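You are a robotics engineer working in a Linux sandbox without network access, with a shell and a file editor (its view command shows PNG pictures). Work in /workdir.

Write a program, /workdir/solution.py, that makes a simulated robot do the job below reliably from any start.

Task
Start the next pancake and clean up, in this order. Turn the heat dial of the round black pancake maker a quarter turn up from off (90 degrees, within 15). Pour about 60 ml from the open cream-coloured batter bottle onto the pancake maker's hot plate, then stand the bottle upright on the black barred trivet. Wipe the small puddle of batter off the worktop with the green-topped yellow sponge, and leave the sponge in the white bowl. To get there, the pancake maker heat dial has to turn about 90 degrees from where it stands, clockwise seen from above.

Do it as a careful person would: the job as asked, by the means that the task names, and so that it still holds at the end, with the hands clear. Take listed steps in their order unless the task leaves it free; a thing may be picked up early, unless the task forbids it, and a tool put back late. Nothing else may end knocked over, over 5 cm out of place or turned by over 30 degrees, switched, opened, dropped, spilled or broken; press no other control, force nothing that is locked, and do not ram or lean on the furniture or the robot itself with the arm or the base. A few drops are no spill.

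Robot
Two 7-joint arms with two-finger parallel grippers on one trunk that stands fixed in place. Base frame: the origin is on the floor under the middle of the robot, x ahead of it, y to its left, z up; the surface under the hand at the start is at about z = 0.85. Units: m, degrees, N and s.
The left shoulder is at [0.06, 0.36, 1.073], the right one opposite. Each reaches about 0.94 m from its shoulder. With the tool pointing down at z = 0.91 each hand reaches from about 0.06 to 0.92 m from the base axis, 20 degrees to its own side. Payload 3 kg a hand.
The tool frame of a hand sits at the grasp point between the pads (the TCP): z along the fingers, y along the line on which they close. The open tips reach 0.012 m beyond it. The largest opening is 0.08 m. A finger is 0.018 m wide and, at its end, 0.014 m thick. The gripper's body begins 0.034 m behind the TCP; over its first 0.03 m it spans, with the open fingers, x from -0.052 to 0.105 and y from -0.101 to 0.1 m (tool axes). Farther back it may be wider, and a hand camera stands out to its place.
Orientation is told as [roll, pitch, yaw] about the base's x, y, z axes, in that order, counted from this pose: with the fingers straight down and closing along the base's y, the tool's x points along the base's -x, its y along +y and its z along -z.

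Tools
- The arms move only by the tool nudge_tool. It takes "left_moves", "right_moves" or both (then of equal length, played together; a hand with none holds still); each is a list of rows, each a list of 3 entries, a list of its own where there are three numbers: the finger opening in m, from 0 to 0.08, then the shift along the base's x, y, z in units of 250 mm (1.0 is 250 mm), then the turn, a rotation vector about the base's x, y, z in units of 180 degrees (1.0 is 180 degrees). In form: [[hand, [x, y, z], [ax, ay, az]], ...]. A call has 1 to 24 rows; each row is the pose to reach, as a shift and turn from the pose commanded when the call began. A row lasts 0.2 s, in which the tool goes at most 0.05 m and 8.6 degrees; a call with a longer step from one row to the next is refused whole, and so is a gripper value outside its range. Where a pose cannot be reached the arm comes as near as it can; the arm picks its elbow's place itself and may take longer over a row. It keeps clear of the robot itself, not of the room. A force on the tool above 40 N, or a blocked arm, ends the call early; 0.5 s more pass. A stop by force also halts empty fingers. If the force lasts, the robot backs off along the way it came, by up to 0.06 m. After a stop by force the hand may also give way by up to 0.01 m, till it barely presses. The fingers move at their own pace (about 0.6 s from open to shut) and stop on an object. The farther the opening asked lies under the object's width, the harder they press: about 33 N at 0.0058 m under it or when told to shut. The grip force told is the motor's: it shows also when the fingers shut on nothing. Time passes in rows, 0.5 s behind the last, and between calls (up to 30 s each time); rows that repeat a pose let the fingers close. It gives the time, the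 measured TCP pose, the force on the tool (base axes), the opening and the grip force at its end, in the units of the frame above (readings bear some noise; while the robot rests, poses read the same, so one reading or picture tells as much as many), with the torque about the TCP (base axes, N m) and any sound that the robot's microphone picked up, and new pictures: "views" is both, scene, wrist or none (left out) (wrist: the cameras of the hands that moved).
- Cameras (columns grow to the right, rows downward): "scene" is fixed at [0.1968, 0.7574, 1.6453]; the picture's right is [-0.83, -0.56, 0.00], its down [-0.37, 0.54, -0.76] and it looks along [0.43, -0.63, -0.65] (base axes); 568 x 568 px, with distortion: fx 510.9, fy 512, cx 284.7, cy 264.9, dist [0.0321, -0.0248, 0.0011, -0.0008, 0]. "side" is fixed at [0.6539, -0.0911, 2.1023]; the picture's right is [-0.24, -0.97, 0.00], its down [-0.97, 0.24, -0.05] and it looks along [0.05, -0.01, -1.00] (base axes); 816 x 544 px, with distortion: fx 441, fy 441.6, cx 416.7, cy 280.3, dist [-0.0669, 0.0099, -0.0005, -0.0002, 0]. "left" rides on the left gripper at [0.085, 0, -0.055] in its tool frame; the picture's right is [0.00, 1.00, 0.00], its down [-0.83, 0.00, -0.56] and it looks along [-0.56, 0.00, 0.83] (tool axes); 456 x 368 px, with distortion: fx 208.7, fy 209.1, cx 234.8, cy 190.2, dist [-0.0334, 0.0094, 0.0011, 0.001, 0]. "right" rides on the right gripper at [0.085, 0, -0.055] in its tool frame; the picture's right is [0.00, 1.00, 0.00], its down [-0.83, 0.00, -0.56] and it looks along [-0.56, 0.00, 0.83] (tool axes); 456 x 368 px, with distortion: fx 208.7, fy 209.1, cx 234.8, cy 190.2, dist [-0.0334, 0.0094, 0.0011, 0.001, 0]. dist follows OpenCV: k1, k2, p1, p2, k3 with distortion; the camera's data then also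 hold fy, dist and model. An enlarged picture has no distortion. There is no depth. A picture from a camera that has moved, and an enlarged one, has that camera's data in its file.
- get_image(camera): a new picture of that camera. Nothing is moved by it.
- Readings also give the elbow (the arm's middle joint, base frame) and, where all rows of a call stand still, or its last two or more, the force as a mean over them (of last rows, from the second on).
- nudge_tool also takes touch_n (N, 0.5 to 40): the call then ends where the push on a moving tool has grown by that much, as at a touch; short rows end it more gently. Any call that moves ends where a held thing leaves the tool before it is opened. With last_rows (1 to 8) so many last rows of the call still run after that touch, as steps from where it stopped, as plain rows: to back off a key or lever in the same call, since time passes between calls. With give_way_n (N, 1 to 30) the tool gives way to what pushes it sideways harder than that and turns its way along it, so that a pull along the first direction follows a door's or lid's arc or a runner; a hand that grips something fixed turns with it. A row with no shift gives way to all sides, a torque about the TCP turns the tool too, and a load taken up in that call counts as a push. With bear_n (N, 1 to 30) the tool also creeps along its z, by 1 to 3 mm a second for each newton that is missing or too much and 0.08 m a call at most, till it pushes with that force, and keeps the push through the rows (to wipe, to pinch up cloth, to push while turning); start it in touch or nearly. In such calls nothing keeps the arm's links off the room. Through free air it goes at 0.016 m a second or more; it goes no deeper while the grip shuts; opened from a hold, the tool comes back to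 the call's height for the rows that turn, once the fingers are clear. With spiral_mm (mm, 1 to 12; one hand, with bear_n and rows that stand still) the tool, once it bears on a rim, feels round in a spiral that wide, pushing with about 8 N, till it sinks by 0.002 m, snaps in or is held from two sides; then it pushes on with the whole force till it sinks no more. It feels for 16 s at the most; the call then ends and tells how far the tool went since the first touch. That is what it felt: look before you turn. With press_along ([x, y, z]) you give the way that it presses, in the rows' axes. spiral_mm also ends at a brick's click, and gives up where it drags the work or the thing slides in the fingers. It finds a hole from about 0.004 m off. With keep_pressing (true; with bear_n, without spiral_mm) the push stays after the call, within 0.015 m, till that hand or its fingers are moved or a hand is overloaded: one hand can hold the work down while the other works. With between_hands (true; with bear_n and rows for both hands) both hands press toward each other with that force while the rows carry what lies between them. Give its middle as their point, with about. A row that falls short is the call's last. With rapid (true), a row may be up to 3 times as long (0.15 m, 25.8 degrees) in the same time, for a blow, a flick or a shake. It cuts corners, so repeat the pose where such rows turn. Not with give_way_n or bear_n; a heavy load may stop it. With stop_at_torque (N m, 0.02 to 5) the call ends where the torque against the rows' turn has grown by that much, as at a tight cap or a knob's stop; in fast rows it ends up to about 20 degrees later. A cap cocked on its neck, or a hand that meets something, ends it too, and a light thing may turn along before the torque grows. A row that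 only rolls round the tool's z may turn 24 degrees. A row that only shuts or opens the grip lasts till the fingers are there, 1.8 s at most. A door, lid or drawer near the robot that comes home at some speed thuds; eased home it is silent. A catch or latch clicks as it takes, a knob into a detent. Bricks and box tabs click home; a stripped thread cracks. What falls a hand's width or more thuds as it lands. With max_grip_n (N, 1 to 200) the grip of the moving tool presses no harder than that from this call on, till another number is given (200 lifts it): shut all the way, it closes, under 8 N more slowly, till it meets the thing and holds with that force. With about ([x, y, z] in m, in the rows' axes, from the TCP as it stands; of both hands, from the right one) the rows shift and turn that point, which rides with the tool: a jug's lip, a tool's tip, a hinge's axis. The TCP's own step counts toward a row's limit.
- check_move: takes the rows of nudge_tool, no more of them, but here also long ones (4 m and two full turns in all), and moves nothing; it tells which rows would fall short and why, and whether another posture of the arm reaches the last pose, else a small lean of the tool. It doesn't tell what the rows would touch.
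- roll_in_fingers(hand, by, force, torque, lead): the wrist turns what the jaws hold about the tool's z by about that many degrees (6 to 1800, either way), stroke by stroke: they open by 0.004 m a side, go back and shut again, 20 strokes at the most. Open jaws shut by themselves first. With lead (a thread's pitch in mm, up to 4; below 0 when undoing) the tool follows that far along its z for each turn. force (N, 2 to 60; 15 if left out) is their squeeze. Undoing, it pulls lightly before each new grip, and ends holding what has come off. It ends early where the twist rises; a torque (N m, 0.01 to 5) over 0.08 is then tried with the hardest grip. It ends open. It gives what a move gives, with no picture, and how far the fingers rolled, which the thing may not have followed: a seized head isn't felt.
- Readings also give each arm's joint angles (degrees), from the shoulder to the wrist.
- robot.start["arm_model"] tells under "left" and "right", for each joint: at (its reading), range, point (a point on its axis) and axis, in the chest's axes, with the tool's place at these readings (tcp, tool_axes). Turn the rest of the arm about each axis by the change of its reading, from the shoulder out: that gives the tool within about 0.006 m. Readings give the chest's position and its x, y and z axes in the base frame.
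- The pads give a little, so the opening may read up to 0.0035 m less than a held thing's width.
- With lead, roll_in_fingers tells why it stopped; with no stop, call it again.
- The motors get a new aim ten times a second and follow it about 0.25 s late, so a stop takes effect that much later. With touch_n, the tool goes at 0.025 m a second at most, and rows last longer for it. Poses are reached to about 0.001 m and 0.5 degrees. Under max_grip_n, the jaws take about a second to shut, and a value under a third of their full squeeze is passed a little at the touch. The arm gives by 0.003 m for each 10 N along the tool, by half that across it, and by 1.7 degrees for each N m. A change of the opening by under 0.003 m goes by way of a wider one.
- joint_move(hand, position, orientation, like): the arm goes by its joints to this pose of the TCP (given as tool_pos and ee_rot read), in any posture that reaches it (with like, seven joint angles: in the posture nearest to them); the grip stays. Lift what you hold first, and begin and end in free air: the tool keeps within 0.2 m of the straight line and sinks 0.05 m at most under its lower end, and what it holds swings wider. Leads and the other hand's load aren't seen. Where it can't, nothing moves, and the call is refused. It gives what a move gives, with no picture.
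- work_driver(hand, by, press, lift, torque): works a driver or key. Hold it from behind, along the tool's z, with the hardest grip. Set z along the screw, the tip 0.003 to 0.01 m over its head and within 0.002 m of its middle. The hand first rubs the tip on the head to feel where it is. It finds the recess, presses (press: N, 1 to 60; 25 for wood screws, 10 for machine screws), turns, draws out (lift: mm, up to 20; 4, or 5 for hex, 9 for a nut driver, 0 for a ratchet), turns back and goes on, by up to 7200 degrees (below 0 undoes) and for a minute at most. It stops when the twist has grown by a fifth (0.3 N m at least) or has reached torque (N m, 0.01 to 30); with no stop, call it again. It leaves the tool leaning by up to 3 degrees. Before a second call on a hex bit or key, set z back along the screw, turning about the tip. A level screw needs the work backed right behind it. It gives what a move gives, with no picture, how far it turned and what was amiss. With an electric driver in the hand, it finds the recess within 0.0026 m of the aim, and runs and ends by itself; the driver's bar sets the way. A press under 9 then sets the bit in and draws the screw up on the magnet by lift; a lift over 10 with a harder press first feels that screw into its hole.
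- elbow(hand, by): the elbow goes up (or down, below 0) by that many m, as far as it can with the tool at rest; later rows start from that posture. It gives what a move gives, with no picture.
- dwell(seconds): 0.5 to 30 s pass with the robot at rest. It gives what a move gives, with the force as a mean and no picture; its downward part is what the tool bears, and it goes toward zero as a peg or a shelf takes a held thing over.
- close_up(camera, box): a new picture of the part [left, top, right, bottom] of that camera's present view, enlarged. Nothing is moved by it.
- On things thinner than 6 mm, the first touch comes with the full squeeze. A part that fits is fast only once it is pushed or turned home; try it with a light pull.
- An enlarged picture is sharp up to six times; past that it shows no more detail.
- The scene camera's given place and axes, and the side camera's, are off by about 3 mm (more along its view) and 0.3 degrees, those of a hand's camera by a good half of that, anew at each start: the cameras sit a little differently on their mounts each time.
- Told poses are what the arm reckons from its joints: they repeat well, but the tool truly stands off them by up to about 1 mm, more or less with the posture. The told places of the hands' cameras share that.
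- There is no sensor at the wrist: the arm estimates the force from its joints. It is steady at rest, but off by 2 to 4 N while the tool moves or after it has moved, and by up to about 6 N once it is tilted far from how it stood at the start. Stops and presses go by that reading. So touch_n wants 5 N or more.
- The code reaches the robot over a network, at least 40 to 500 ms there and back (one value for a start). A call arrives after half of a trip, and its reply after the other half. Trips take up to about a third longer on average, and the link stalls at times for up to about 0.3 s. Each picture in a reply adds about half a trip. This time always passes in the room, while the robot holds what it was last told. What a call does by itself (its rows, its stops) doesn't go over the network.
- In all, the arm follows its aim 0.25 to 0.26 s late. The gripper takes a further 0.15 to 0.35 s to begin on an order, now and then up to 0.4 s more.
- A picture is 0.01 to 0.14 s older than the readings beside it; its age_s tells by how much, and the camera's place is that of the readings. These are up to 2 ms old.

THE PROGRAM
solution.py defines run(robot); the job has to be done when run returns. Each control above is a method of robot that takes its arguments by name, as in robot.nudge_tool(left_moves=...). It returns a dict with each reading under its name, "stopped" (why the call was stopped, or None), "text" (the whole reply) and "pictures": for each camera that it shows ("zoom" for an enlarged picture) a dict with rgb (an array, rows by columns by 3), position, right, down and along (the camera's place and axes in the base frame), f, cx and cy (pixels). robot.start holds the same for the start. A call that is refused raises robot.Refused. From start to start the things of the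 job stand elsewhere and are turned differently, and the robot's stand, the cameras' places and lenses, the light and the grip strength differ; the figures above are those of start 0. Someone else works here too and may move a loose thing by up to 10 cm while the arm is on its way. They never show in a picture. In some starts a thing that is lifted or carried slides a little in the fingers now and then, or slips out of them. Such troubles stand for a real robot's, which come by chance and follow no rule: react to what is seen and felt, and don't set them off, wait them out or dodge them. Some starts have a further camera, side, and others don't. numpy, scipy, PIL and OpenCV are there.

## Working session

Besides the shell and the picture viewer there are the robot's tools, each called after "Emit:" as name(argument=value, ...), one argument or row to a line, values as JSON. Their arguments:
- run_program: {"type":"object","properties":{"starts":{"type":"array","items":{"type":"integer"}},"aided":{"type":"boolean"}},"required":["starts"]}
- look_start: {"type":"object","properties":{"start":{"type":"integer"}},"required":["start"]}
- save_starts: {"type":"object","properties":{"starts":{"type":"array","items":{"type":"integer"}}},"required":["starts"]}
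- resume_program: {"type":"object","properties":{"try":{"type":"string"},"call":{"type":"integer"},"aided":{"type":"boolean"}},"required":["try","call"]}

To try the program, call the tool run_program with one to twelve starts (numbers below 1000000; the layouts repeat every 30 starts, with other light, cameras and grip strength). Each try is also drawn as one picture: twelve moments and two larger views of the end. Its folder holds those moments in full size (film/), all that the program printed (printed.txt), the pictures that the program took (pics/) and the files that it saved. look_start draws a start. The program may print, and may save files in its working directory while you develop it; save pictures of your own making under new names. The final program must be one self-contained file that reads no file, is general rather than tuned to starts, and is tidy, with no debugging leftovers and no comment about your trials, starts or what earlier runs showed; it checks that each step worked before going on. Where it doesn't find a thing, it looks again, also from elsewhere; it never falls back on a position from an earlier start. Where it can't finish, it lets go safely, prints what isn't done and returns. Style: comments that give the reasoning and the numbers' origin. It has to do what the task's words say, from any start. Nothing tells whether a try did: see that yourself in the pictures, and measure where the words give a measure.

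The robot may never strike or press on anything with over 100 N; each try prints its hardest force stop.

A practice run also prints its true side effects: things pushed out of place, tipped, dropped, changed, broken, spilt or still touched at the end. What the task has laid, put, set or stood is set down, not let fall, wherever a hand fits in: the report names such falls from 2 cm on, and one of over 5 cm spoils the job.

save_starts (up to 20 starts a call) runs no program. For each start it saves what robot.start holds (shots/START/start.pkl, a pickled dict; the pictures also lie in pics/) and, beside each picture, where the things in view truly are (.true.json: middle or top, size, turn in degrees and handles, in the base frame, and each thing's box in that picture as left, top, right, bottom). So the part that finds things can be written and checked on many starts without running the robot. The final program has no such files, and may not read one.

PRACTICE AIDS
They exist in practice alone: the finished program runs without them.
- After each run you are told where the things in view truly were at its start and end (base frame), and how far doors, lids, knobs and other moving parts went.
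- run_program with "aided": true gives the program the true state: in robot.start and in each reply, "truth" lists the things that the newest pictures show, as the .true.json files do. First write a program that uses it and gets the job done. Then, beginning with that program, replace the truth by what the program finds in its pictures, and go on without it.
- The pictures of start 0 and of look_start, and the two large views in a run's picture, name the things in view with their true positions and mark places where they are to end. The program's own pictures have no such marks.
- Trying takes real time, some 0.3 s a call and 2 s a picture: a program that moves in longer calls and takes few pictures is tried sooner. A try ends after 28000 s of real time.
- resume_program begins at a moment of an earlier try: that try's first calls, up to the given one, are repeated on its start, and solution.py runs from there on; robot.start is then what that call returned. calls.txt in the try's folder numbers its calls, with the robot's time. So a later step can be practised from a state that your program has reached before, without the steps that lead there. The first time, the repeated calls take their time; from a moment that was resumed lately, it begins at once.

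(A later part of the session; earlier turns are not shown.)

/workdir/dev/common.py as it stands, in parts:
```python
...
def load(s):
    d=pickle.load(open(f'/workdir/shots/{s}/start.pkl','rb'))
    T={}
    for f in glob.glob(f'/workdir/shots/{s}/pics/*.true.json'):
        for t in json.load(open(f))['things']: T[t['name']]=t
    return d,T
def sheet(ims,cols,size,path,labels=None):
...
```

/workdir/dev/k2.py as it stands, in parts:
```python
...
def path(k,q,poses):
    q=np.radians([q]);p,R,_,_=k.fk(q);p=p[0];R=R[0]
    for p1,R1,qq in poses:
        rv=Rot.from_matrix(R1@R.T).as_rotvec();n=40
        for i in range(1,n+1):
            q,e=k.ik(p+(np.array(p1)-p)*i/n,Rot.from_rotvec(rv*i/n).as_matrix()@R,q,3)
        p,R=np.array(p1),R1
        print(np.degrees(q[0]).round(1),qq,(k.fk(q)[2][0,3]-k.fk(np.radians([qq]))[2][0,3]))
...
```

View /workdir/runs/015_start0/film.png

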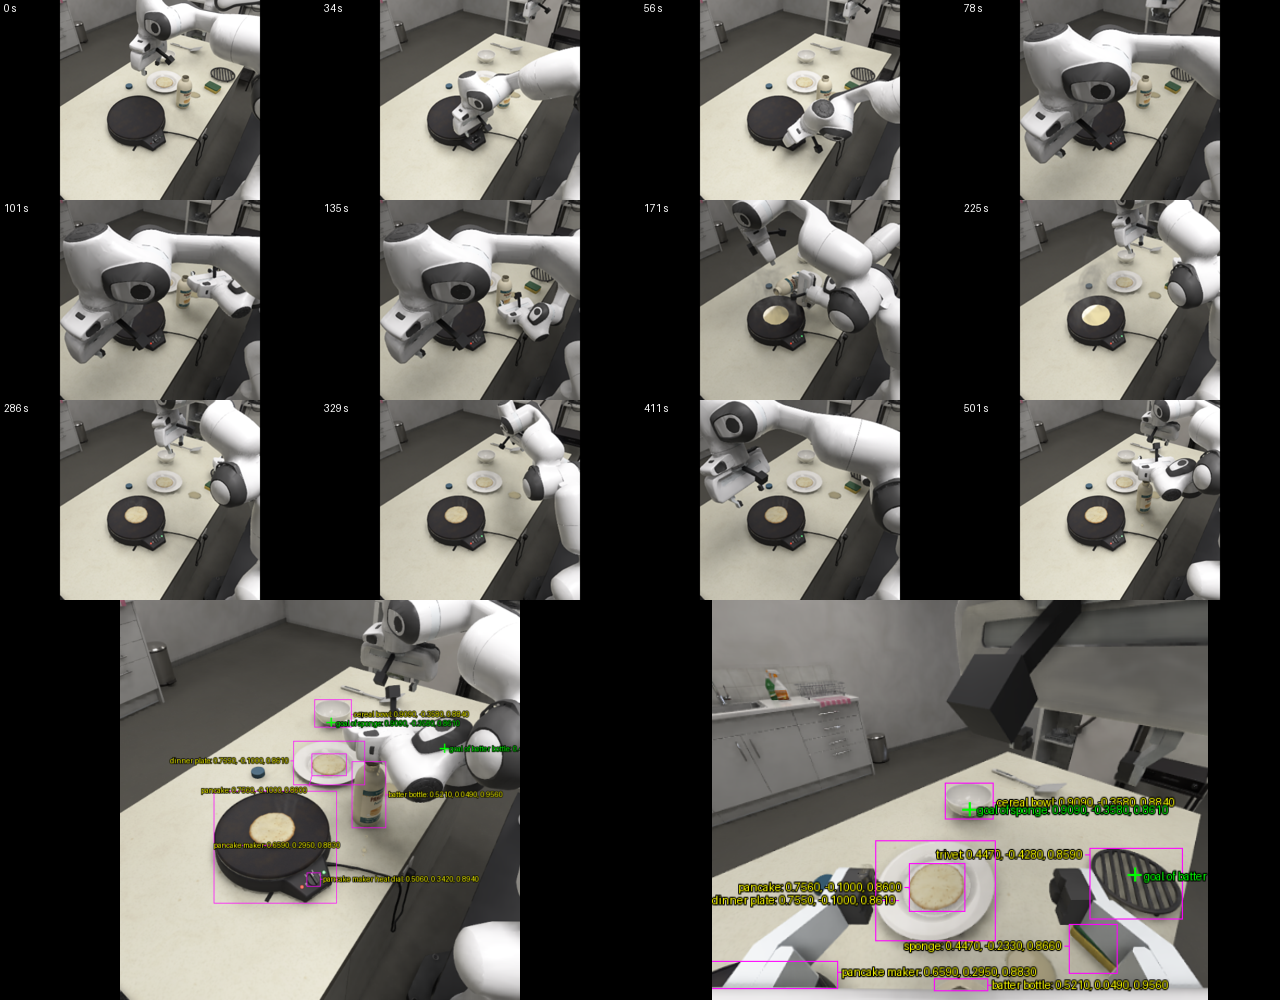

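```bash
cd /workdir; for s in 1; do echo "== $s"; grep -E "^      t[0-9.]+ r|^[A-Z]|spot bottle.*True" runs/015_start$s/printed.txt | cut -c7-95 | sed -n 8,105p; done
```

```text
== 1
t66.8 r [ 0.4228 -0.0214  1.2681] F[ 1.5 -2.5  1.2] o0.0800  
ot bottle None True [ 0.402 -0.021  0.85 ] [0.95 0.72]
t75.1 r [0.3052 0.0357 1.1594] F[-0.2  2.8  0.9] o0.0800  
t76.3 r [0.2999 0.0385 1.1549] F[-0.8  1.6  2. ] o0.0800  
t77.3 r [0.2999 0.0384 1.1548] F[-0.7  1.6  2. ] o0.0800  
t79.8 r [0.3001 0.0387 1.0444] F[-0.8  3.6  2.3] o0.0800  
t82.3 r [0.2972 0.0395 0.945 ] F[-0.8  2.5  1.9] o0.0800  
t84.4 r [0.3447 0.0126 0.9452] F[-1.7  3.9  1.7] o0.0800  
t86.2 r [ 0.3687 -0.0015  0.945 ] F[-1.9  3.9  2.4] o0.0800  
t88.5 r [ 0.3911 -0.014   0.9454] F[-2.   4.4  1. ] o0.0800  
t90.7 r [ 0.3908 -0.014   0.9449] F[-2.5  3.3  2.4] o0.0771  
t92.5 r [ 0.3908 -0.014   0.9449] F[-1.3  3.6  1.4] o0.0800  
t93.5 r [ 0.3776 -0.0069  0.9446] F[-1.   3.1  2. ] o0.0800  
t95.2 r [0.3826 0.0014 0.9451] F[0.2 3.3 1.2] o0.0800  
t97.4 r [ 0.4008 -0.0164  0.9454] F[-1.4  4.5  2.7] o0.0800  
t99.6 r [ 0.4011 -0.0161  0.9457] F[-1.   3.4  5.1] o0.0774  
t101.3 r [ 0.4012 -0.0165  0.9452] F[0.  3.5 1.7] o0.0800  
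t102.4 r [ 0.3915 -0.007   0.9452] F[-0.7  3.2  1.8] o0.0800  
t104.0 r [ 0.3838 -0.0127  0.9447] F[-0.8  3.   1.3] o0.0800  
t106.2 r [ 0.4061 -0.0258  0.9449] F[-1.6  2.9  1. ] o0.0800  
t108.4 r [ 0.4062 -0.0257  0.9452] F[-1.   3.7  0.7] o0.0771  
t109.6 r [ 0.4062 -0.0258  0.9451] F[-0.9  3.2  1.1] o0.0800  
t110.7 r [ 0.3929 -0.0184  0.9454] F[0.4 4.4 1.3] o0.0800  
t112.3 r [ 0.3975 -0.0101  0.9447] F[-0.9  3.7  2.2] o0.0800  
t114.6 r [ 0.416  -0.0284  0.9449] F[-1.7  4.   1.9] o0.0800  
t116.3 r [ 0.4159 -0.0283  0.9449] F[-1.7  3.8  1.7] o0.0778  
t117.5 r [ 0.4163 -0.0281  0.9449] F[-1.1  3.4  1.4] o0.0800  
t118.5 r [ 0.4058 -0.0179  0.9448] F[-1.7  2.7  0.9] o0.0800  
k: the fingers get no firm hold of the bottle.
t119.8 r [ 0.4058 -0.0178  0.9448] F[-1.7  3.1  0.9] o0.0800  
t122.5 r [ 0.3882 -0.0001  0.9451] F[-1.2  3.3  1.5] o0.0800  
t125.5 r [ 0.3882 -0.0004  1.2003] F[-0.7  2.7  1.4] o0.0800  
t133.4 r [ 0.4502 -0.0433  1.2683] F[ 1.2 -1.7  2. ] o0.0800  
ot bottle None True [ 0.431 -0.044  0.85 ] [0.961 0.72 ]
t140.7 r [0.3551 0.0469 1.1552] F[-0.4  3.5  1.4] o0.0800  
t141.8 r [0.3551 0.0468 1.155 ] F[-0.7  3.4  1.4] o0.0800  
t143.8 r [0.3554 0.0468 1.1066] F[-1.3  3.4  2.8] o0.0800  ['right hand out of reach, app
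k: the right arm did not get through: out of reach.
t145.0 r [0.3556 0.0467 1.1069] F[-1.4  3.5  2.7] o0.0800  
t147.3 r [0.3556 0.0467 1.1069] F[-1.4  3.6  2.7] o0.0800  ['right hand out of reach, app
t149.0 r [0.356  0.0465 1.1999] F[-1.   2.5  0.9] o0.0800  
t156.4 r [ 0.4501 -0.0446  1.2682] F[ 0.4 -2.5  1.6] o0.0800  
ot bottle None True [ 0.432 -0.044  0.85 ] [0.967 0.729]
t164.2 r [0.356  0.0466 1.1552] F[-0.8  2.4  1.5] o0.0800  
t165.2 r [0.356  0.0466 1.1551] F[-0.7  2.4  1.5] o0.0800  
t167.8 r [0.3663 0.0354 1.0449] F[-1.3  2.4  1.5] o0.0800  
t170.2 r [0.3533 0.0477 0.9444] F[-0.7  2.7  1.9] o0.0800  
t172.3 r [0.3885 0.0059 0.9452] F[-1.5  3.   2.1] o0.0800  
t174.3 r [ 0.4076 -0.0158  0.945 ] F[0.5 3.4 2.4] o0.0800  
t176.6 r [ 0.4241 -0.0364  0.9453] F[-0.6  4.6  1.8] o0.0800  
t178.2 r [ 0.4242 -0.0365  0.9453] F[0.2 3.8 1.3] o0.0794  
t179.8 r [ 0.4245 -0.0363  0.955 ] F[-0.2  3.4 -2.3] o0.0794  
t182.3 r [ 0.4245 -0.0367  1.0448] F[ 0.6  1.5 -3.1] o0.0794  
t192.2 r [0.6594 0.2031 1.0443] F[-2.   2.3 -2.1] o0.0794  
t197.4 r [0.6604 0.2025 1.0445] F[-1.5  2.4 -3.8] o0.0794  
t201.8 r [0.6606 0.2026 1.045 ] F[-1.1  2.1 -1.6] o0.0794  
t205.4 r [0.6597 0.2035 1.0448] F[-1.6  2.1 -2.8] o0.0781  
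66 ml of batter are on the hot plate.
t219.0 r [ 0.4369 -0.3065  1.0093] F[-0.9  2.8 -1. ] o0.0758  
t220.3 r [ 0.4267 -0.3283  1.0076] F[-0.9  1.3 -1.1] o0.0758  
t276.7 r [ 0.4273 -0.3282  0.9684] F[-0.9  2.8 -0.4] o0.0755 stopped in row 23 (right han
t278.4 r [ 0.4276 -0.3282  0.9686] F[0.2 2.4 3.4] o0.0800  
t280.5 r [ 0.4061 -0.2714  0.9685] F[-0.1  1.7  1.8] o0.0800  
t282.6 r [ 0.4064 -0.2719  1.2009] F[-1.3  2.2  1.3] o0.0800  
t288.0 r [ 0.4512 -0.345   1.2683] F[ 0.8 -1.4  0.3] o0.0800  
ot bottle None True [ 0.409 -0.27   0.868] [0.951 0.747]
k: the bottle does not stand wholly on the trivet.
t291.3 r [ 0.4512 -0.345   1.2683] F[ 0.5 -1.5  0.1] o0.0800  
t294.9 r [ 0.427  -0.2696  1.2687] F[ 1.7 -1.7  0.8] o0.0800  
ot bottle None True [ 0.409 -0.269  0.868] [0.949 0.722]
t300.7 r [ 0.4275 -0.2688  1.2688] F[ 1.4 -1.8  0.9] o0.0800  
ot bottle None True [ 0.409 -0.269  0.868] [0.95  0.712]
t308.9 r [ 0.3329 -0.1785  1.1727] F[-1.3  2.6  1.5] o0.0800  
t310.0 r [ 0.3324 -0.1786  1.1729] F[-1.1  3.5  1.3] o0.0800  
t312.6 r [ 0.3386 -0.1835  1.0632] F[-0.8  2.7  1.7] o0.0800  
t315.1 r [ 0.3288 -0.1755  0.9622] F[-1.3  2.2  1.7] o0.0800  
t317.1 r [ 0.3689 -0.2224  0.9626] F[-0.8  3.3  1.8] o0.0800  
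t319.0 r [ 0.384  -0.2395  0.9627] F[-0.2  3.6  2.3] o0.0800  
t321.2 r [ 0.4011 -0.2596  0.9632] F[-0.4  3.8  1.8] o0.0800  
t322.8 r [ 0.401  -0.2593  0.9631] F[-0.5  4.7  1.9] o0.0749  
t324.2 r [ 0.401  -0.2593  0.9631] F[-0.6  3.7  1.9] o0.0800  
t325.3 r [ 0.3908 -0.2479  0.9628] F[-0.7  2.9  1.9] o0.0800  
t327.0 r [ 0.3859 -0.256   0.9629] F[-2.1  2.   1.4] o0.0800  
t329.2 r [ 0.4064 -0.2708  0.9631] F[-3.2  4.4  1.5] o0.0800  
t330.9 r [ 0.4061 -0.2709  0.963 ] F[-3.7  2.7  1.6] o0.0790  
t332.2 r [ 0.4061 -0.2709  0.963 ] F[-2.3  3.3  1.7] o0.0800  
t333.2 r [ 0.3949 -0.2626  0.963 ] F[-1.1  2.3  1.9] o0.0800  
t334.8 r [ 0.3982 -0.2535  0.9628] F[-0.8  2.4  3. ] o0.0800  
t337.0 r [ 0.4149 -0.273   0.9629] F[-2.5  3.8  2.8] o0.0800  
t338.9 r [ 0.415  -0.2729  0.963 ] F[-1.5  3.6  2.9] o0.0787  
t340.1 r [ 0.4149 -0.2729  0.963 ] F[-1.8  3.3  2.5] o0.0800  
t341.2 r [ 0.4055 -0.2618  0.9626] F[-2.   2.5  2.9] o0.0800  
t342.8 r [ 0.3964 -0.266   0.9625] F[-0.9  3.4  3.1] o0.0800  
t345.0 r [ 0.4181 -0.2813  0.9632] F[-1.6  3.   0.2] o0.0800  
t346.9 r [ 0.4179 -0.2815  0.9632] F[-1.6  2.9  1.3] o0.0778  
t348.2 r [ 0.4179 -0.2815  0.9632] F[-1.8  2.6  1.3] o0.0800  
t349.2 r [ 0.4054 -0.2731  0.9632] F[-2.4  2.3  1.3] o0.0800  
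k: the fingers get no firm hold of the bottle.
```

```bash
cd /workdir && for s in 8 11; do echo "== $s"; grep -E "^      t[0-9.]+ r" runs/015_start$s/printed.txt | awk '{for(i=1;i<=NF;i++) if($i ~ /^o0/) printf "%s:%s ", $1, substr($i,4)}'; echo; done; cat dev/e10.py | sed -n 1,200p | grep -n -i -A45 "bottle" | sed -n 1,90p | cut -c1-220
```

```text
== 8
t11.6:0800 t18.1:0800 t22.7:0800 t60.4:0800 t67.4:0800 t68.3:0800 t70.2:0800 t72.2:0800 t73.8:0800 t75.1:0800 t77.1:0800 t78.5:0796 t79.8:0796 t81.8:0796 t91.4:0796 t95.9:0796 t100.1:0796 t103.7:0796 t117.1:0796 t164.2:0796 t168.7:0796 t173.4:0796 t177.7:0796 t182.2:0796 t185.6:0796 t190.3:0796 t191.3:0800 t192.3:0800 t196.2:0800 t198.5:0800 
== 11
t11.6:0800 t16.9:0800 t21.4:0800 t60.4:0800 t67.9:0800 t69.3:0800 t70.1:0800 t71.5:0800 t73.7:0800 t74.7:0800 t81.3:0800 t87.3:0800 t88.1:0800 t90.1:0800 t92.0:0800 t93.6:0800 t94.9:0800 t97.0:0800 t98.2:0794 t99.4:0794 t101.4:0794 t110.4:0755 t114.9:0755 t119.3:0755 t122.8:0755 t135.8:0738 t137.3:0738 t186.4:0736 t192.4:0736 t243.3:0736 t249.2:0734 t299.6:0734 t305.4:0734 t356.7:0734 t362.6:0734 t413.4:0734 t419.1:0734 t423.5:0733 t424.8:0800 t425.8:0800 t428.1:0800 t430.7:0800 
42:    def obs(bottle=True,sponge=True):
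43-        o=[(*pc[:2],.165,.916),(*pv[:2],.06,.905),(*c('trivet')[:2],.09,.868),(*c('cereal bowl')[:2],.075,.918),(*(c('pancake maker')+[.096,-.395,0])[:2],.128,.872)]
44-        if sponge: o+=[(*c('sponge')[:2],.055,.882)]
45:        if bottle: b=c('batter bottle');o+=[(*b[:2],.042,b[2]+.076),(*b[:2],.022,b[2]+.106)]
46-        return o
47-    def pick(R,o,cap,cost):
48-        r=A.rehearse(R,o);i=int(np.argmax(np.minimum(r,cap)-cost));print('# pick',i,r[i].round(3));return i
49-    via=Pose(np.array([.5,-.15,1.2]),tool_axes(0,0,110));home=Pose(np.array([.5,-.3,1.22]),tool_axes(0,0,0))
50-    st=Pose(at_height(pc+[-.03,-.135,0],1.045),pointing(heading(0),UP));tl=Pose(st.place,turn([1,0,0],-95)@st.axes)
51-    az=np.arange(-80,21,10);R=[]
52-    for a in az:
53:        g=level_grip(at_height(c('batter bottle'),.85),a);R.append([via,shifted(backed(g,.1),.2*UP),backed(g,.1),g,shifted(g,.1*UP),st,tl,st])
54-    i=pick(R,obs(False),.02,abs(az+35)*1e-4);a=az[i]
55:    G=lambda:level_grip(at_height(c('batter bottle'),.85),a)
56-    A.go(*R[i][:2]);snap('right','b0');snap('scene','b0')
57-    A.go(shifted(backed(G(),.1),.2*UP),shifted(backed(G(),.1),.09*UP));snap('right','b1')
58-    A.go(shifted(backed(G(),.1),.09*UP),backed(G(),.1));snap('right','b2')
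59-    A.go(backed(G(),.1),backed(G(),.05));snap('right','b3')
60-    A.go(backed(G(),.05),G(),pace=.008);snap('right','b4');A.set_grip(0);snap('right','b5')
61-    A.go(shifted(A.aim,.1*UP),pace=.015);snap('right','b6')
62-    A.go(st,pace=.025);snap('right','b7')
63-    A.go(Pose(st.place,turn([1,0,0],-60)@st.axes),swing=5);snap('right','b8');A.go(st,swing=5);snap('right','b9');snap('scene','b9')
64-    az=np.arange(-110,-19,10);R=[]
65-    for a in az:
66-        g=level_grip(at_height(c('trivet'),.868),a);R.append([shifted(g,.08*UP),g,backed(g,.07),shifted(backed(g,.07),.22*UP),via,home])
67-    i=pick(R,obs(False),.03,abs(az+70)*1e-4);a=az[i]
68-    G=lambda:level_grip(at_height(c('trivet'),.868),a)
69-    A.go(R[i][0],pace=.025,swing=5);snap('right','t0');snap('scene','t0');snap('left','t0')
70-    A.go(shifted(G(),.08*UP),shifted(G(),.02*UP),pace=.015);snap('right','t1')
71-    A.go(shifted(G(),-.008*UP),pace=.0015,touch_n=6);A.set_grip(OPEN)
72-    A.go(backed(A.aim,.07),pace=.01);snap('right','t2');A.go(shifted(A.aim,.22*UP));snap('right','t3');A.go(via,home)
73-    pud=at_height(c('pancake maker')+[-.13,-.40,0],.85)
74-    pl=viewpoint(pud,.40,15,0);A.go(pl);p=snap('right','w0')
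75-    def yaw(p):
76-        s=c('sponge');g=np.arange(-.08,.08,.001);X,Y=np.meshgrid(g,g);im=cv2.remap(p['rgb'],project(p,np.dstack([X+s[0],Y+s[1],X*0+.882])).astype(np.float32),None,1).astype(float)
77-        m=(im[...,1]>1.25*im[...,0]);w,v=np.linalg.eigh(np.cov(X[m],Y[m]));return (bearing(v[:,1])+90)%180-90
78-    sy=yaw(p);C=list(itertools.product([0,180],[0,-15,15,-30,30]))
79-    SG=lambda k:Pose(at_height(c('sponge'),.874),tool_axes(0,k[1],sy+k[0]))
80-    R=[[Pose(at_height(SG(k).place,1.17),SG(k).axes),SG(k)] for k in C]
81-    i=pick(R,obs(sponge=False),.03,np.array([abs(k[0]+sy)*2e-5+abs(k[1])*3e-4 for k in C]));k=C[i];print('# sponge',sy,k)
82-    A.go(R[i][0],shifted(SG(k),.12*UP));p=snap('right','w1');sy+=(yaw(p)-sy+90)%180-90
83-    A.go(shifted(SG(k),.12*UP),shifted(SG(k),.04*UP));snap('right','w2');A.go(SG(k),pace=.012);A.set_grip(0,max_grip_n=12);snap('right','w3')
84-    A.go(shifted(A.aim,.1*UP));snap('right','w4')
85-    C=[0,30,-30,60,-60,90,120,150,180];R=[]
86-    for y in C:
87-        g=Pose(pud+.024*UP,tool_axes(0,k[1],y));R.append([shifted(g,.1*UP),shifted(g,[0,.07,0]),shifted(g,[0,-.07,0])])
88-    i=pick(R,obs(sponge=False),.03,np.abs(np.array(C)-sy-k[0])*1e-4);y=C[i];g=Pose(pud+.024*UP,tool_axes(0,k[1],y))
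89-    chk=viewpoint(pud-.03*heading(y),.2,20,y)
90-    for n in range(2):
91-        sg=1-2*n
92-        A.go(shifted(g,[0,.065*sg,.06]),shifted(g,[0,.065*sg,.004]));A.play([A.aim]*4,bear_n=7);A.aim=A.pose
93-        A.go(shifted(A.aim,[0,-.11*sg,0]),pace=.01,bear_n=7);A.aim=A.pose
94-        A.go(shifted(A.aim,.08*UP),chk);snap('right',f'w{5+n}')
95-    bw=c('cereal bowl');a0=bearing(bw-[.06,-.36,0])
96-    C=list(itertools.product([0,10,20,30,40],[-50,-25,0,25,50],[0,180]))
97-    BG=lambda k:Pose(at_height(c('cereal bowl'),.905+k[0]*.0006),turn(heading(a0+k[1]-90),k[0])@tool_axes(0,0,a0+k[1]+k[2]))
98-    up=Pose(at_height(pud,1.17),tool_axes(0,0,y));mid=lambda k:Pose(at_height(.4*pud+.6*bw,1.15),between(Pose(pud,tool_axes(0,0,70)),BG(k),.7).axes)
99-    R=[[up,mid(k),shifted(BG(k),.12*UP),BG(k)] for k in C];o=obs(sponge=False);del o[3]
100-    i=pick(R,o,.04,np.array([k[0]*3e-4+abs(k[1])*1e-5+k[2]*1e-5 for k in C]));k=C[i];print('# bowl',k)
```

```bash
cd /workdir && cat dev/e11.py | cut -c1-240; cat dev/g1.py | cut -c1-200; cat dev/common.py | cut -c1-200; ls runs | tr '\n' ' '; ls runs/015_start1/pics/*.png | xargs -n1 basename | tr '\n' ' '
```

```text
def level_grip(foot,az,short=0.022): return Pose(foot+0.095*UP-short*heading(az),pointing(heading(az),UP))
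def run(robot):
    L=Arm(robot,'left');A=Arm(robot,'right');T={}
    rng=np.random.default_rng(int(robot.start['left_tool_pos'][0]*1e4+robot.start['pictures']['scene']['f']*100))
    def tr(r):
        t=r['truth'];t=t.get('things',t) if isinstance(t,dict) else t
        for x in t: T[x['name']]=x
        b=T['batter bottle']
        return dict(yaw=b['yaw'],tilt=b['tilt'],rel=((np.array(b['centre'])-A.pose.place)@A.pose.axes).round(4).tolist())
    tr(robot.start);snap=lambda:tr(robot.get_image(camera='right'))
    c=lambda:at_height(T['batter bottle']['centre'],.85);home=c()
    L.go(Pose(np.array([.45,.6,1.25]),tool_axes(0,0,0)))
    via=Pose(np.array([.5,-.15,1.2]),tool_axes(0,0,110));g=level_grip(home,-40)
    if not A.go(via,shifted(backed(g,.06),.2*UP),backed(g,.06)): print('fail');return
    for n in range(14):
        a=float(rng.uniform(-55,-25))
        if n%2==0: a=(T['batter bottle']['yaw']-15+rng.uniform(-6,6)+55)%30-55
        short=rng.choice([.022,.016]);mg=rng.choice([200,16])
        g=level_grip(c(),a,short)
        if not A.go(backed(g,.025),pace=.02) or not A.go(g,pace=.006): print('fail');break
        s1=snap();A.play([g]*2,.064,max_grip_n=int(mg));o1=A.opening
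        if o1>.068:
            h=level_grip(home,a)
            A.go(shifted(g,.006*UP),shifted(h,.006*UP),pace=.006);o2=A.opening
            A.read(robot.dwell(seconds=3));o3=A.opening;s2=snap()
            A.go(h,pace=.004)
        else: o2=o3=0;s2=snap()
        print('D',dict(a=round(a,1),short=float(short),mg=int(mg),s1=s1,o=[o1,o2,o3],s2=s2))
        A.set_grip(OPEN,max_grip_n=200);A.go(backed(A.aim,.03),pace=.015)
        if s2['tilt']>15 or apart(c(),home)>.05: break
    print('\n'*2500)
import glob,sys
R=[]
for f in glob.glob(f'/workdir/runs/{sys.argv[1]}_*/printed.txt'):
    s=f.split('start')[1].split('/')[0]
    for l in open(f):
        if l.startswith('D '):
            d=eval(l[2:].replace('np.float64',''));d['s']=s;R.append(d)
per=float(sys.argv[2])
for d in sorted(R,key=lambda d:(d['s1']['yaw']-d['a'])%per):
    print('%3s rel %5.1f -> %5.1f sh %.3f mg %3d o %s z1 %.4f y1 %.4f z2 %.4f y2 %.4f tilt %d %s'%(d['s'],(d['s1']['yaw']-d['a'])%per,(d['s2']['yaw']-d['a'])%per,d['short'],d['mg'],' '.join('%.4f'%o f
import pickle,json,glob,numpy as np,cv2
def load(s):
    d=pickle.load(open(f'/workdir/shots/{s}/start.pkl','rb'))
    T={}
    for f in glob.glob(f'/workdir/shots/{s}/pics/*.true.json'):
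        for t in json.load(open(f))['things']: T[t['name']]=t
    return d,T
def sheet(ims,cols,size,path,labels=None):
    w,h=size
    rows=(len(ims)+cols-1)//cols
    S=np.zeros((rows*h,cols*w,3),np.uint8)
    for i,im in enumerate(ims):
        k=min(w/im.shape[1],h/im.shape[0])
        im=cv2.resize(im,None,fx=k,fy=k,interpolation=cv2.INTER_AREA if k<1 else cv2.INTER_CUBIC)[:h,:w].copy()
        if labels: cv2.putText(im,str(labels[i]),(4,18),0,0.6,(255,0,0),2)
        S[i//cols*h:i//cols*h+im.shape[0],i%cols*w:i%cols*w+im.shape[1]]=im
    cv2.imwrite(path,S[...,::-1])
def K(p): return np.array([[p['f'],0,p['cx']],[0,p.get('fy',p['f']),p['cy']],[0,0,1.]])
def axes(p): return np.array([p['right'],p['down'],p['along']])
def rays(p,uv):
    uv=np.array(uv,float).reshape(-1,1,2)
    n=cv2.undistortPoints(uv,K(p),np.array(p.get('dist',np.zeros(5)),float)).reshape(-1,2)
    d=np.c_[n,np.ones(len(n))]@axes(p)
    return d/np.linalg.norm(d,axis=1)[:,None]
def proj(p,X):
    c=(np.array(X,float).reshape(-1,3)-p['position'])@axes(p).T
    return cv2.projectPoints(c,np.zeros(3),np.zeros(3),K(p),np.array(p.get('dist',np.zeros(5)),float))[0].reshape(-1,2)
def tri(obs):
    A=np.zeros((3,3));b=np.zeros(3)
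    for p,uv in obs:
        d=rays(p,uv)[0];M=np.eye(3)-np.outer(d,d);A+=M;b+=M@p['position']
    return np.linalg.solve(A,b)
def P(run,n): return pickle.load(open(glob.glob(f'/workdir/runs/{run:03d}_*')[0]+f'/x_{n}.pkl','rb'))
def Q(run,s,n): return pickle.load(open(f'/workdir/runs/{run:03d}_start{s}/x_{n}.pkl','rb'))
def gam(im,g=0.5): return (255*(im/255.)**g).astype(np.uint8)
003_start0 004_start0 005_start0 005_start4 006_start0 006_start4 007_start0 008_start0 009_start0 009_start1 009_start2 009_start5 010_start0 011_start120 011_start150 011_start180 011_start210 011_start240 011_start30 011_start60 011_start90 012_start30 012_start60 012_start90 013_start1 013_start10 013_start11 013_start12 013_start13 013_start19 013_start26 013_start3 013_start6 013_start7 013_start8 013_start9 014_start11 014_start12 014_start13 014_start19 014_start26 014_start6 014_start8 014_start9 015_start0 015_start1 015_start11 015_start8 000_left.png 000_right.png 000_scene.png 000_side.png 004_right.png 007_right.png 011_left.png 014_left.png 015_zoom.png 018_left.png 019_zoom.png 031_left.png 033_zoom.png 037_right.png 042_right.png 044_right.png 047_right.png 049_right.png 084_right.png 088_right.png 097_right.png 101_right.png 103_right.png 105_right.png 107_right.png 116_left.png 118_left.png 125_left.png 130_scene.png 131_zoom.png 134_left.png 136_left.png 138_left.png 141_left.png 143_left.png 152_right.png 156_right.png 160_right.png 163_right.png 166_right.png 168_right.png 170_right.png 198_right.png 202_right.png 205_right.png 207_right.png 209_right.png 211_right.png 220_scene.png 221_zoom.png 223_left.png 226_left.png 228_left.png 230_left.png 232_left.png 240_scene.png 241_zoom.png 243_left.png 246_left.png 248_left.png 250_left.png 252_left.png 260_scene.png 261_zoom.png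 263_left.png 265_left.png 268_left.png 270_left.png 272_left.png 
```

```bash
cd /workdir && python3 dev/g1.py 014 30 | grep "sh 0.016" | cut -c1-112; python3 - <<'E'
import json,glob
t=json.load(open(glob.glob('/workdir/shots/0/pics/*scene.true.json')[0]))
for x in t['things']:
    if 'bottle' in x['name']: print(x)
E
```

```text
  8 rel   0.2 ->   0.2 sh 0.016 mg  16 o 0.0797 0.0797 0.0797 z1 0.0182 y1 -0.0005 z2 0.0180 y2 -0.0000 tilt 0 
 11 rel   1.6 ->   1.6 sh 0.016 mg 200 o 0.0795 0.0795 0.0795 z1 0.0179 y1 0.0002 z2 0.0179 y2 0.0009 tilt 0 
 11 rel   1.7 ->   1.7 sh 0.016 mg 200 o 0.0795 0.0795 0.0795 z1 0.0181 y1 0.0005 z2 0.0179 y2 0.0009 tilt 0 
 11 rel   1.9 ->   1.9 sh 0.016 mg 200 o 0.0794 0.0794 0.0794 z1 0.0184 y1 -0.0002 z2 0.0181 y2 0.0003 tilt 0 
  9 rel   1.9 ->   1.9 sh 0.016 mg  16 o 0.0797 0.0797 0.0797 z1 0.0188 y1 0.0001 z2 0.0195 y2 -0.0001 tilt 0 
 26 rel   3.9 ->   3.9 sh 0.016 mg  16 o 0.0799 0.0799 0.0799 z1 0.0194 y1 -0.0002 z2 0.0190 y2 -0.0003 tilt 0 
 11 rel   4.0 ->   4.0 sh 0.016 mg 200 o 0.0795 0.0795 0.0795 z1 0.0182 y1 0.0001 z2 0.0183 y2 0.0009 tilt 0 
  9 rel   4.1 ->   4.1 sh 0.016 mg  16 o 0.0797 0.0797 0.0797 z1 0.0199 y1 0.0001 z2 0.0194 y2 0.0005 tilt 0 
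  6 rel   5.6 ->   5.6 sh 0.016 mg  16 o 0.0797 0.0797 0.0797 z1 0.0187 y1 0.0000 z2 0.0185 y2 0.0007 tilt 0 
  6 rel   5.8 ->   5.8 sh 0.016 mg 200 o 0.0797 0.0797 0.0797 z1 0.0191 y1 0.0001 z2 0.0196 y2 0.0004 tilt 0 
 26 rel   6.2 ->   6.2 sh 0.016 mg  16 o 0.0796 0.0796 0.0796 z1 0.0194 y1 -0.0001 z2 0.0197 y2 -0.0002 tilt 0 
  9 rel   6.7 ->   6.7 sh 0.016 mg  16 o 0.0794 0.0794 0.0794 z1 0.0203 y1 0.0003 z2 0.0203 y2 0.0001 tilt 0 
 13 rel   8.6 ->   8.6 sh 0.016 mg  16 o 0.0798 0.0798 0.0798 z1 0.0204 y1 -0.0001 z2 0.0204 y2 0.0006 tilt 0 
  6 rel   9.1 ->   9.1 sh 0.016 mg 200 o 0.0797 0.0797 0.0797 z1 0.0198 y1 0.0001 z2 0.0204 y2 0.0005 tilt 0 
 12 rel   9.8 ->   9.8 sh 0.016 mg  16 o 0.0797 0.0797 0.0797 z1 0.0198 y1 -0.0000 z2 0.0197 y2 -0.0002 tilt 0 
 13 rel  10.6 ->   7.6 sh 0.016 mg 200 o 0.0770 0.0770 0.0770 z1 0.0214 y1 0.0010 z2 0.0243 y2 -0.0002 tilt 0 
  8 rel  10.6 ->  10.6 sh 0.016 mg  16 o 0.0798 0.0797 0.0797 z1 0.0219 y1 -0.0001 z2 0.0214 y2 0.0003 tilt 0 
 19 rel  10.7 ->  10.7 sh 0.016 mg  16 o 0.0795 0.0795 0.0795 z1 0.0205 y1 -0.0005 z2 0.0210 y2 -0.0000 tilt 0 
  9 rel  10.8 ->   9.8 sh 0.016 mg  16 o 0.0797 0.0790 0.0790 z1 0.0224 y1 -0.0001 z2 0.0227 y2 -0.0002 tilt 0 
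  9 rel  11.1 ->   7.1 sh 0.016 mg 200 o 0.0776 0.0772 0.0772 z1 0.0217 y1 0.0001 z2 0.0241 y2 -0.0006 tilt 0 
 19 rel  11.9 ->  10.9 sh 0.016 mg  16 o 0.0795 0.0795 0.0795 z1 0.0209 y1 0.0003 z2 0.0216 y2 -0.0005 tilt 0 
 12 rel  12.2 ->   8.2 sh 0.016 mg 200 o 0.0772 0.0772 0.0772 z1 0.0207 y1 -0.0002 z2 0.0233 y2 -0.0011 tilt 0 
 12 rel  12.4 ->  12.4 sh 0.016 mg  16 o 0.0799 0.0797 0.0797 z1 0.0211 y1 -0.0004 z2 0.0220 y2 -0.0001 tilt 0 
  6 rel  12.7 ->  10.7 sh 0.016 mg 200 o 0.0787 0.0787 0.0787 z1 0.0219 y1 0.0003 z2 0.0228 y2 -0.0000 tilt 0 
  8 rel  12.7 ->  11.7 sh 0.016 mg  16 o 0.0793 0.0793 0.0793 z1 0.0228 y1 0.0004 z2 0.0233 y2 -0.0002 tilt 0 
 12 rel  13.6 ->   7.6 sh 0.016 mg 200 o 0.0756 0.0756 0.0756 z1 0.0228 y1 -0.0003 z2 0.0264 y2 -0.0010 tilt 0 
 12 rel  13.6 ->   7.6 sh 0.016 mg 200 o 0.0756 0.0756 0.0756 z1 0.0224 y1 -0.0004 z2 0.0261 y2 -0.0015 tilt 0 
  6 rel  14.5 ->  16.5 sh 0.016 mg 200 o 0.0670 0.0000 0.0000 z1 0.0232 y1 0.0001 z2 0.0344 y2 -0.0001 tilt 0 XX
  8 rel  14.5 ->  14.5 sh 0.016 mg  16 o 0.0776 0.0640 0.0640 z1 0.0238 y1 -0.0008 z2 0.0386 y2 -0.0001 tilt 0 X
 13 rel  14.8 ->  15.8 sh 0.016 mg 200 o 0.0642 0.0000 0.0000 z1 0.0233 y1 -0.0003 z2 0.0375 y2 0.0001 tilt 0 XX
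 19 rel  14.8 ->  14.8 sh 0.016 mg  16 o 0.0789 0.0720 0.0687 z1 0.0226 y1 -0.0005 z2 0.0318 y2 -0.0008 tilt 0 
 13 rel  15.0 ->  22.0 sh 0.016 mg 200 o 0.0756 0.0755 0.0755 z1 0.0227 y1 -0.0001 z2 0.0276 y2 0.0013 tilt 0 
 13 rel  15.3 ->  18.3 sh 0.016 mg 200 o 0.0637 0.0000 0.0000 z1 0.0236 y1 0.0005 z2 0.0408 y2 0.0001 tilt 0 XXX
  6 rel  15.5 ->  14.5 sh 0.016 mg  16 o 0.0747 0.0642 0.0642 z1 0.0232 y1 0.0001 z2 0.0378 y2 -0.0005 tilt 0 XX
 26 rel  16.1 ->  21.1 sh 0.016 mg 200 o 0.0763 0.0760 0.0760 z1 0.0240 y1 -0.0002 z2 0.0276 y2 0.0004 tilt 1 
 26 rel  16.5 ->  22.5 sh 0.016 mg  16 o 0.0796 0.0785 0.0752 z1 0.0230 y1 -0.0007 z2 0.0295 y2 0.0010 tilt 5 
  6 rel  16.6 ->  20.6 sh 0.016 mg 200 o 0.0775 0.0775 0.0775 z1 0.0223 y1 -0.0005 z2 0.0252 y2 0.0004 tilt 0 
 12 rel  16.6 ->  22.6 sh 0.016 mg 200 o 0.0756 0.0753 0.0753 z1 0.0219 y1 -0.0003 z2 0.0270 y2 -0.0001 tilt 0 
  8 rel  16.6 ->  20.6 sh 0.016 mg 200 o 0.0766 0.0766 0.0766 z1 0.0232 y1 -0.0007 z2 0.0260 y2 0.0005 tilt 0 
  8 rel  16.7 ->  20.7 sh 0.016 mg 200 o 0.0774 0.0774 0.0774 z1 0.0224 y1 -0.0006 z2 0.0243 y2 0.0000 tilt 0 
 11 rel  17.7 ->  17.7 sh 0.016 mg  16 o 0.0795 0.0795 0.0795 z1 0.0225 y1 0.0001 z2 0.0218 y2 -0.0006 tilt 0 
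  9 rel  18.5 ->  23.5 sh 0.016 mg 200 o 0.0767 0.0761 0.0761 z1 0.0220 y1 -0.0002 z2 0.0265 y2 0.0005 tilt 0 
 19 rel  19.2 ->  19.2 sh 0.016 mg  16 o 0.0795 0.0795 0.0795 z1 0.0203 y1 -0.0006 z2 0.0207 y2 -0.0007 tilt 0 
 11 rel  20.0 ->  20.0 sh 0.016 mg  16 o 0.0798 0.0798 0.0798 z1 0.0206 y1 -0.0001 z2 0.0208 y2 -0.0008 tilt 0 
 19 rel  20.3 ->  20.3 sh 0.016 mg 200 o 0.0795 0.0795 0.0795 z1 0.0206 y1 -0.0006 z2 0.0198 y2 -0.0006 tilt 0 
 12 rel  20.3 ->  20.3 sh 0.016 mg  16 o 0.0794 0.0794 0.0794 z1 0.0205 y1 -0.0013 z2 0.0205 y2 -0.0000 tilt 0 
 26 rel  20.9 ->  20.9 sh 0.016 mg 200 o 0.0792 0.0792 0.0792 z1 0.0210 y1 -0.0003 z2 0.0215 y2 -0.0004 tilt 0 
 13 rel  21.0 ->  22.0 sh 0.016 mg 200 o 0.0794 0.0792 0.0792 z1 0.0200 y1 -0.0001 z2 0.0205 y2 -0.0001 tilt 0 
 11 rel  21.1 ->  23.1 sh 0.016 mg 200 o 0.0786 0.0781 0.0781 z1 0.0200 y1 -0.0009 z2 0.0213 y2 -0.0002 tilt 0 
  8 rel  22.4 ->  22.4 sh 0.016 mg  16 o 0.0797 0.0797 0.0797 z1 0.0201 y1 -0.0000 z2 0.0205 y2 -0.0007 tilt 0 
  9 rel  22.6 ->  22.6 sh 0.016 mg  16 o 0.0797 0.0797 0.0797 z1 0.0210 y1 -0.0008 z2 0.0205 y2 -0.0011 tilt 0 
  9 rel  22.9 ->  22.9 sh 0.016 mg 200 o 0.0796 0.0796 0.0796 z1 0.0206 y1 -0.0006 z2 0.0204 y2 -0.0003 tilt 0 
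 12 rel  23.5 ->  23.5 sh 0.016 mg 200 o 0.0794 0.0794 0.0794 z1 0.0192 y1 -0.0003 z2 0.0186 y2 -0.0008 tilt 0 
 12 rel  23.8 ->  23.8 sh 0.016 mg  16 o 0.0797 0.0797 0.0797 z1 0.0186 y1 -0.0003 z2 0.0182 y2 -0.0008 tilt 0 
  9 rel  25.6 ->  25.6 sh 0.016 mg 200 o 0.0796 0.0796 0.0796 z1 0.0195 y1 -0.0008 z2 0.0198 y2 0.0000 tilt 0 
 12 rel  27.0 ->  26.0 sh 0.016 mg  16 o 0.0797 0.0797 0.0797 z1 0.0184 y1 -0.0007 z2 0.0183 y2 -0.0011 tilt 0 
 13 rel  27.6 ->  27.6 sh 0.016 mg 200 o 0.0794 0.0794 0.0794 z1 0.0180 y1 -0.0002 z2 0.0186 y2 -0.0007 tilt 0 
 13 rel  27.7 ->  27.7 sh 0.016 mg 200 o 0.0794 0.0794 0.0794 z1 0.0191 y1 0.0002 z2 0.0190 y2 0.0002 tilt 0 
 11 rel  28.1 ->  28.1 sh 0.016 mg 200 o 0.0794 0.0794 0.0794 z1 0.0176 y1 -0.0001 z2 0.0177 y2 0.0004 tilt 0 
 13 rel  28.8 ->  28.8 sh 0.016 mg  16 o 0.0798 0.0798 0.0798 z1 0.0186 y1 0.0003 z2 0.0180 y2 0.0007 tilt 0 
 26 rel  29.3 ->  29.3 sh 0.016 mg 200 o 0.0796 0.0796 0.0796 z1 0.0185 y1 -0.0006 z2 0.0187 y2 -0.0001 tilt 0 
{'name': 'batter bottle', 'centre': [0.541, 0.017, 0.956], 'size': [0.084, 0.084, 0.212], 'yaw': -113.0, 'tilt': 0, 'foot_top_z': [0.85, 1.062], 'box': [328, 213, 376, 310]}
```

```bash
cd /workdir && python3 - <<'E'
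import sys;sys.path.insert(0,'dev')
from common import *
import os
print(os.listdir('runs/015_start1/film'))
fs=['runs/015_start1/pics/107_right.png','runs/015_start1/pics/131_zoom.png','runs/015_start1/pics/134_left.png','runs/015_start11/pics/'+sorted(f for f in os.listdir('runs/015_start11/pics') if f.endswith('zoom.png'))[-1],'runs/015_start0/pics/'+sorted(f for f in os.listdir('runs/015_start0/pics') if f.endswith('zoom.png'))[-1],'runs/015_start0/pics/'+sorted(f for f in os.listdir('runs/015_start0/pics') if f.endswith('left.png'))[-1]]
sheet([cv2.imread(f)[...,::-1] for f in fs],3,(480,440),'/tmp/a.png',[f[9:] for f in fs])
E
```

```text
['10_516s.png', '05_149s.png', '11_585s.png', '00_0s.png', '09_397s.png', '02_67s.png', '03_92s.png', '08_329s.png', '04_119s.png', '06_220s.png', '07_265s.png', '01_33s.png']
```

View /tmp/a.png

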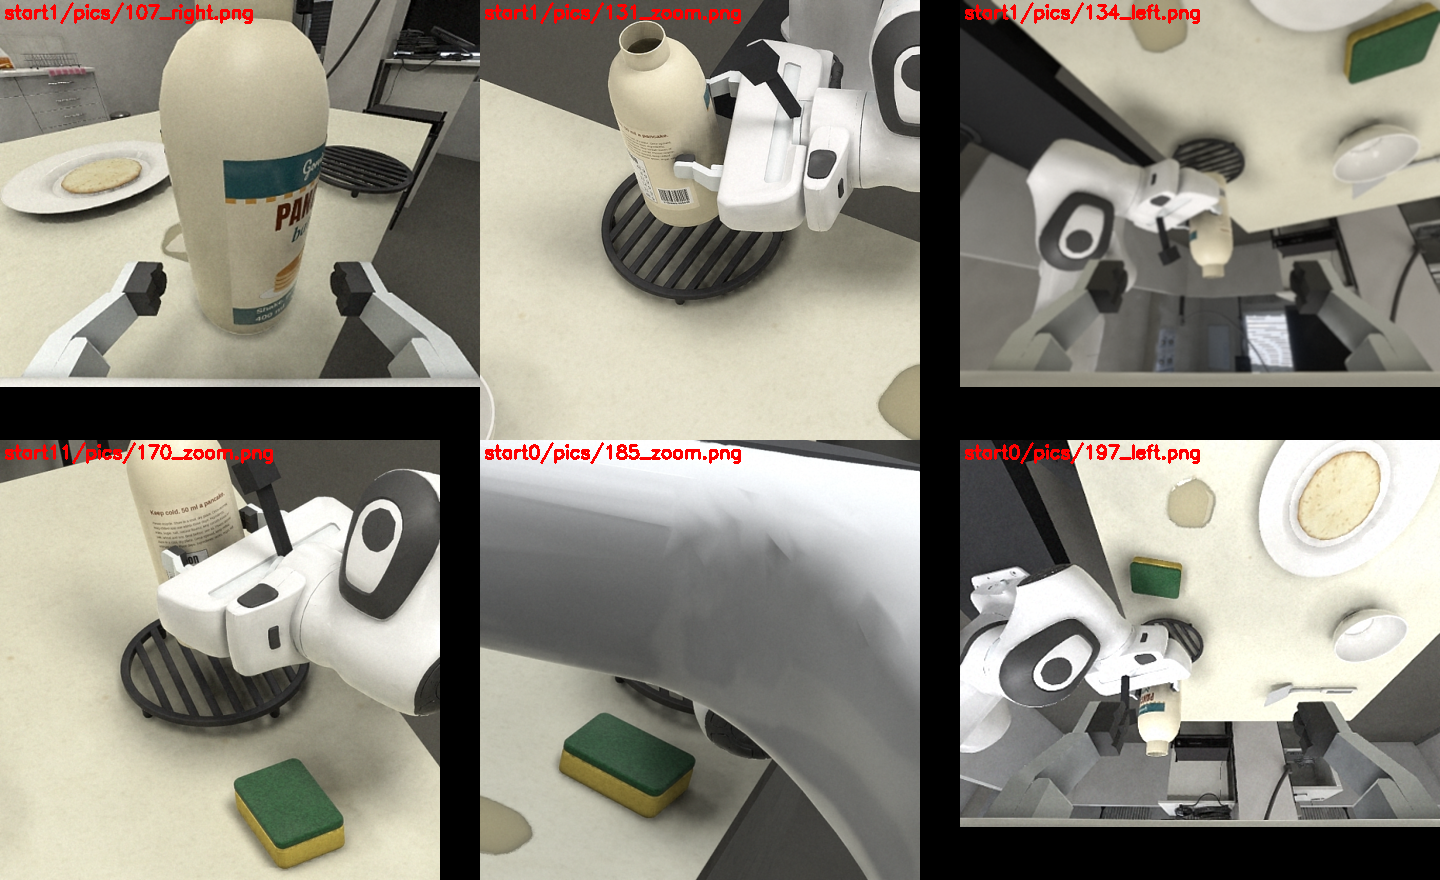

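```bash
cd /workdir && python3 - <<'E'
import sys;sys.path.insert(0,'dev')
from common import *
import os
z=lambda s,i:'runs/015_start%d/pics/'%s+sorted(f for f in os.listdir('runs/015_start%d/pics'%s) if f.endswith('zoom.png'))[i]
fs=[z(1,3),z(11,-1),z(8,3),z(0,3),z(1,-1),'runs/015_start1/film/11_585s.png']
ims=[cv2.imread(f)[...,::-1] for f in fs]
print([i.shape for i in ims])
ims=[i[:330,100:430] for i in ims[:5]]+[ims[5][:330,238:]]
sheet(ims,3,(480,480),'/tmp/a.png',[f[9:] for f in fs])
E
```

```text
[(568, 568, 3), (568, 568, 3), (568, 568, 3), (568, 568, 3), (568, 568, 3), (400, 640, 3)]
```

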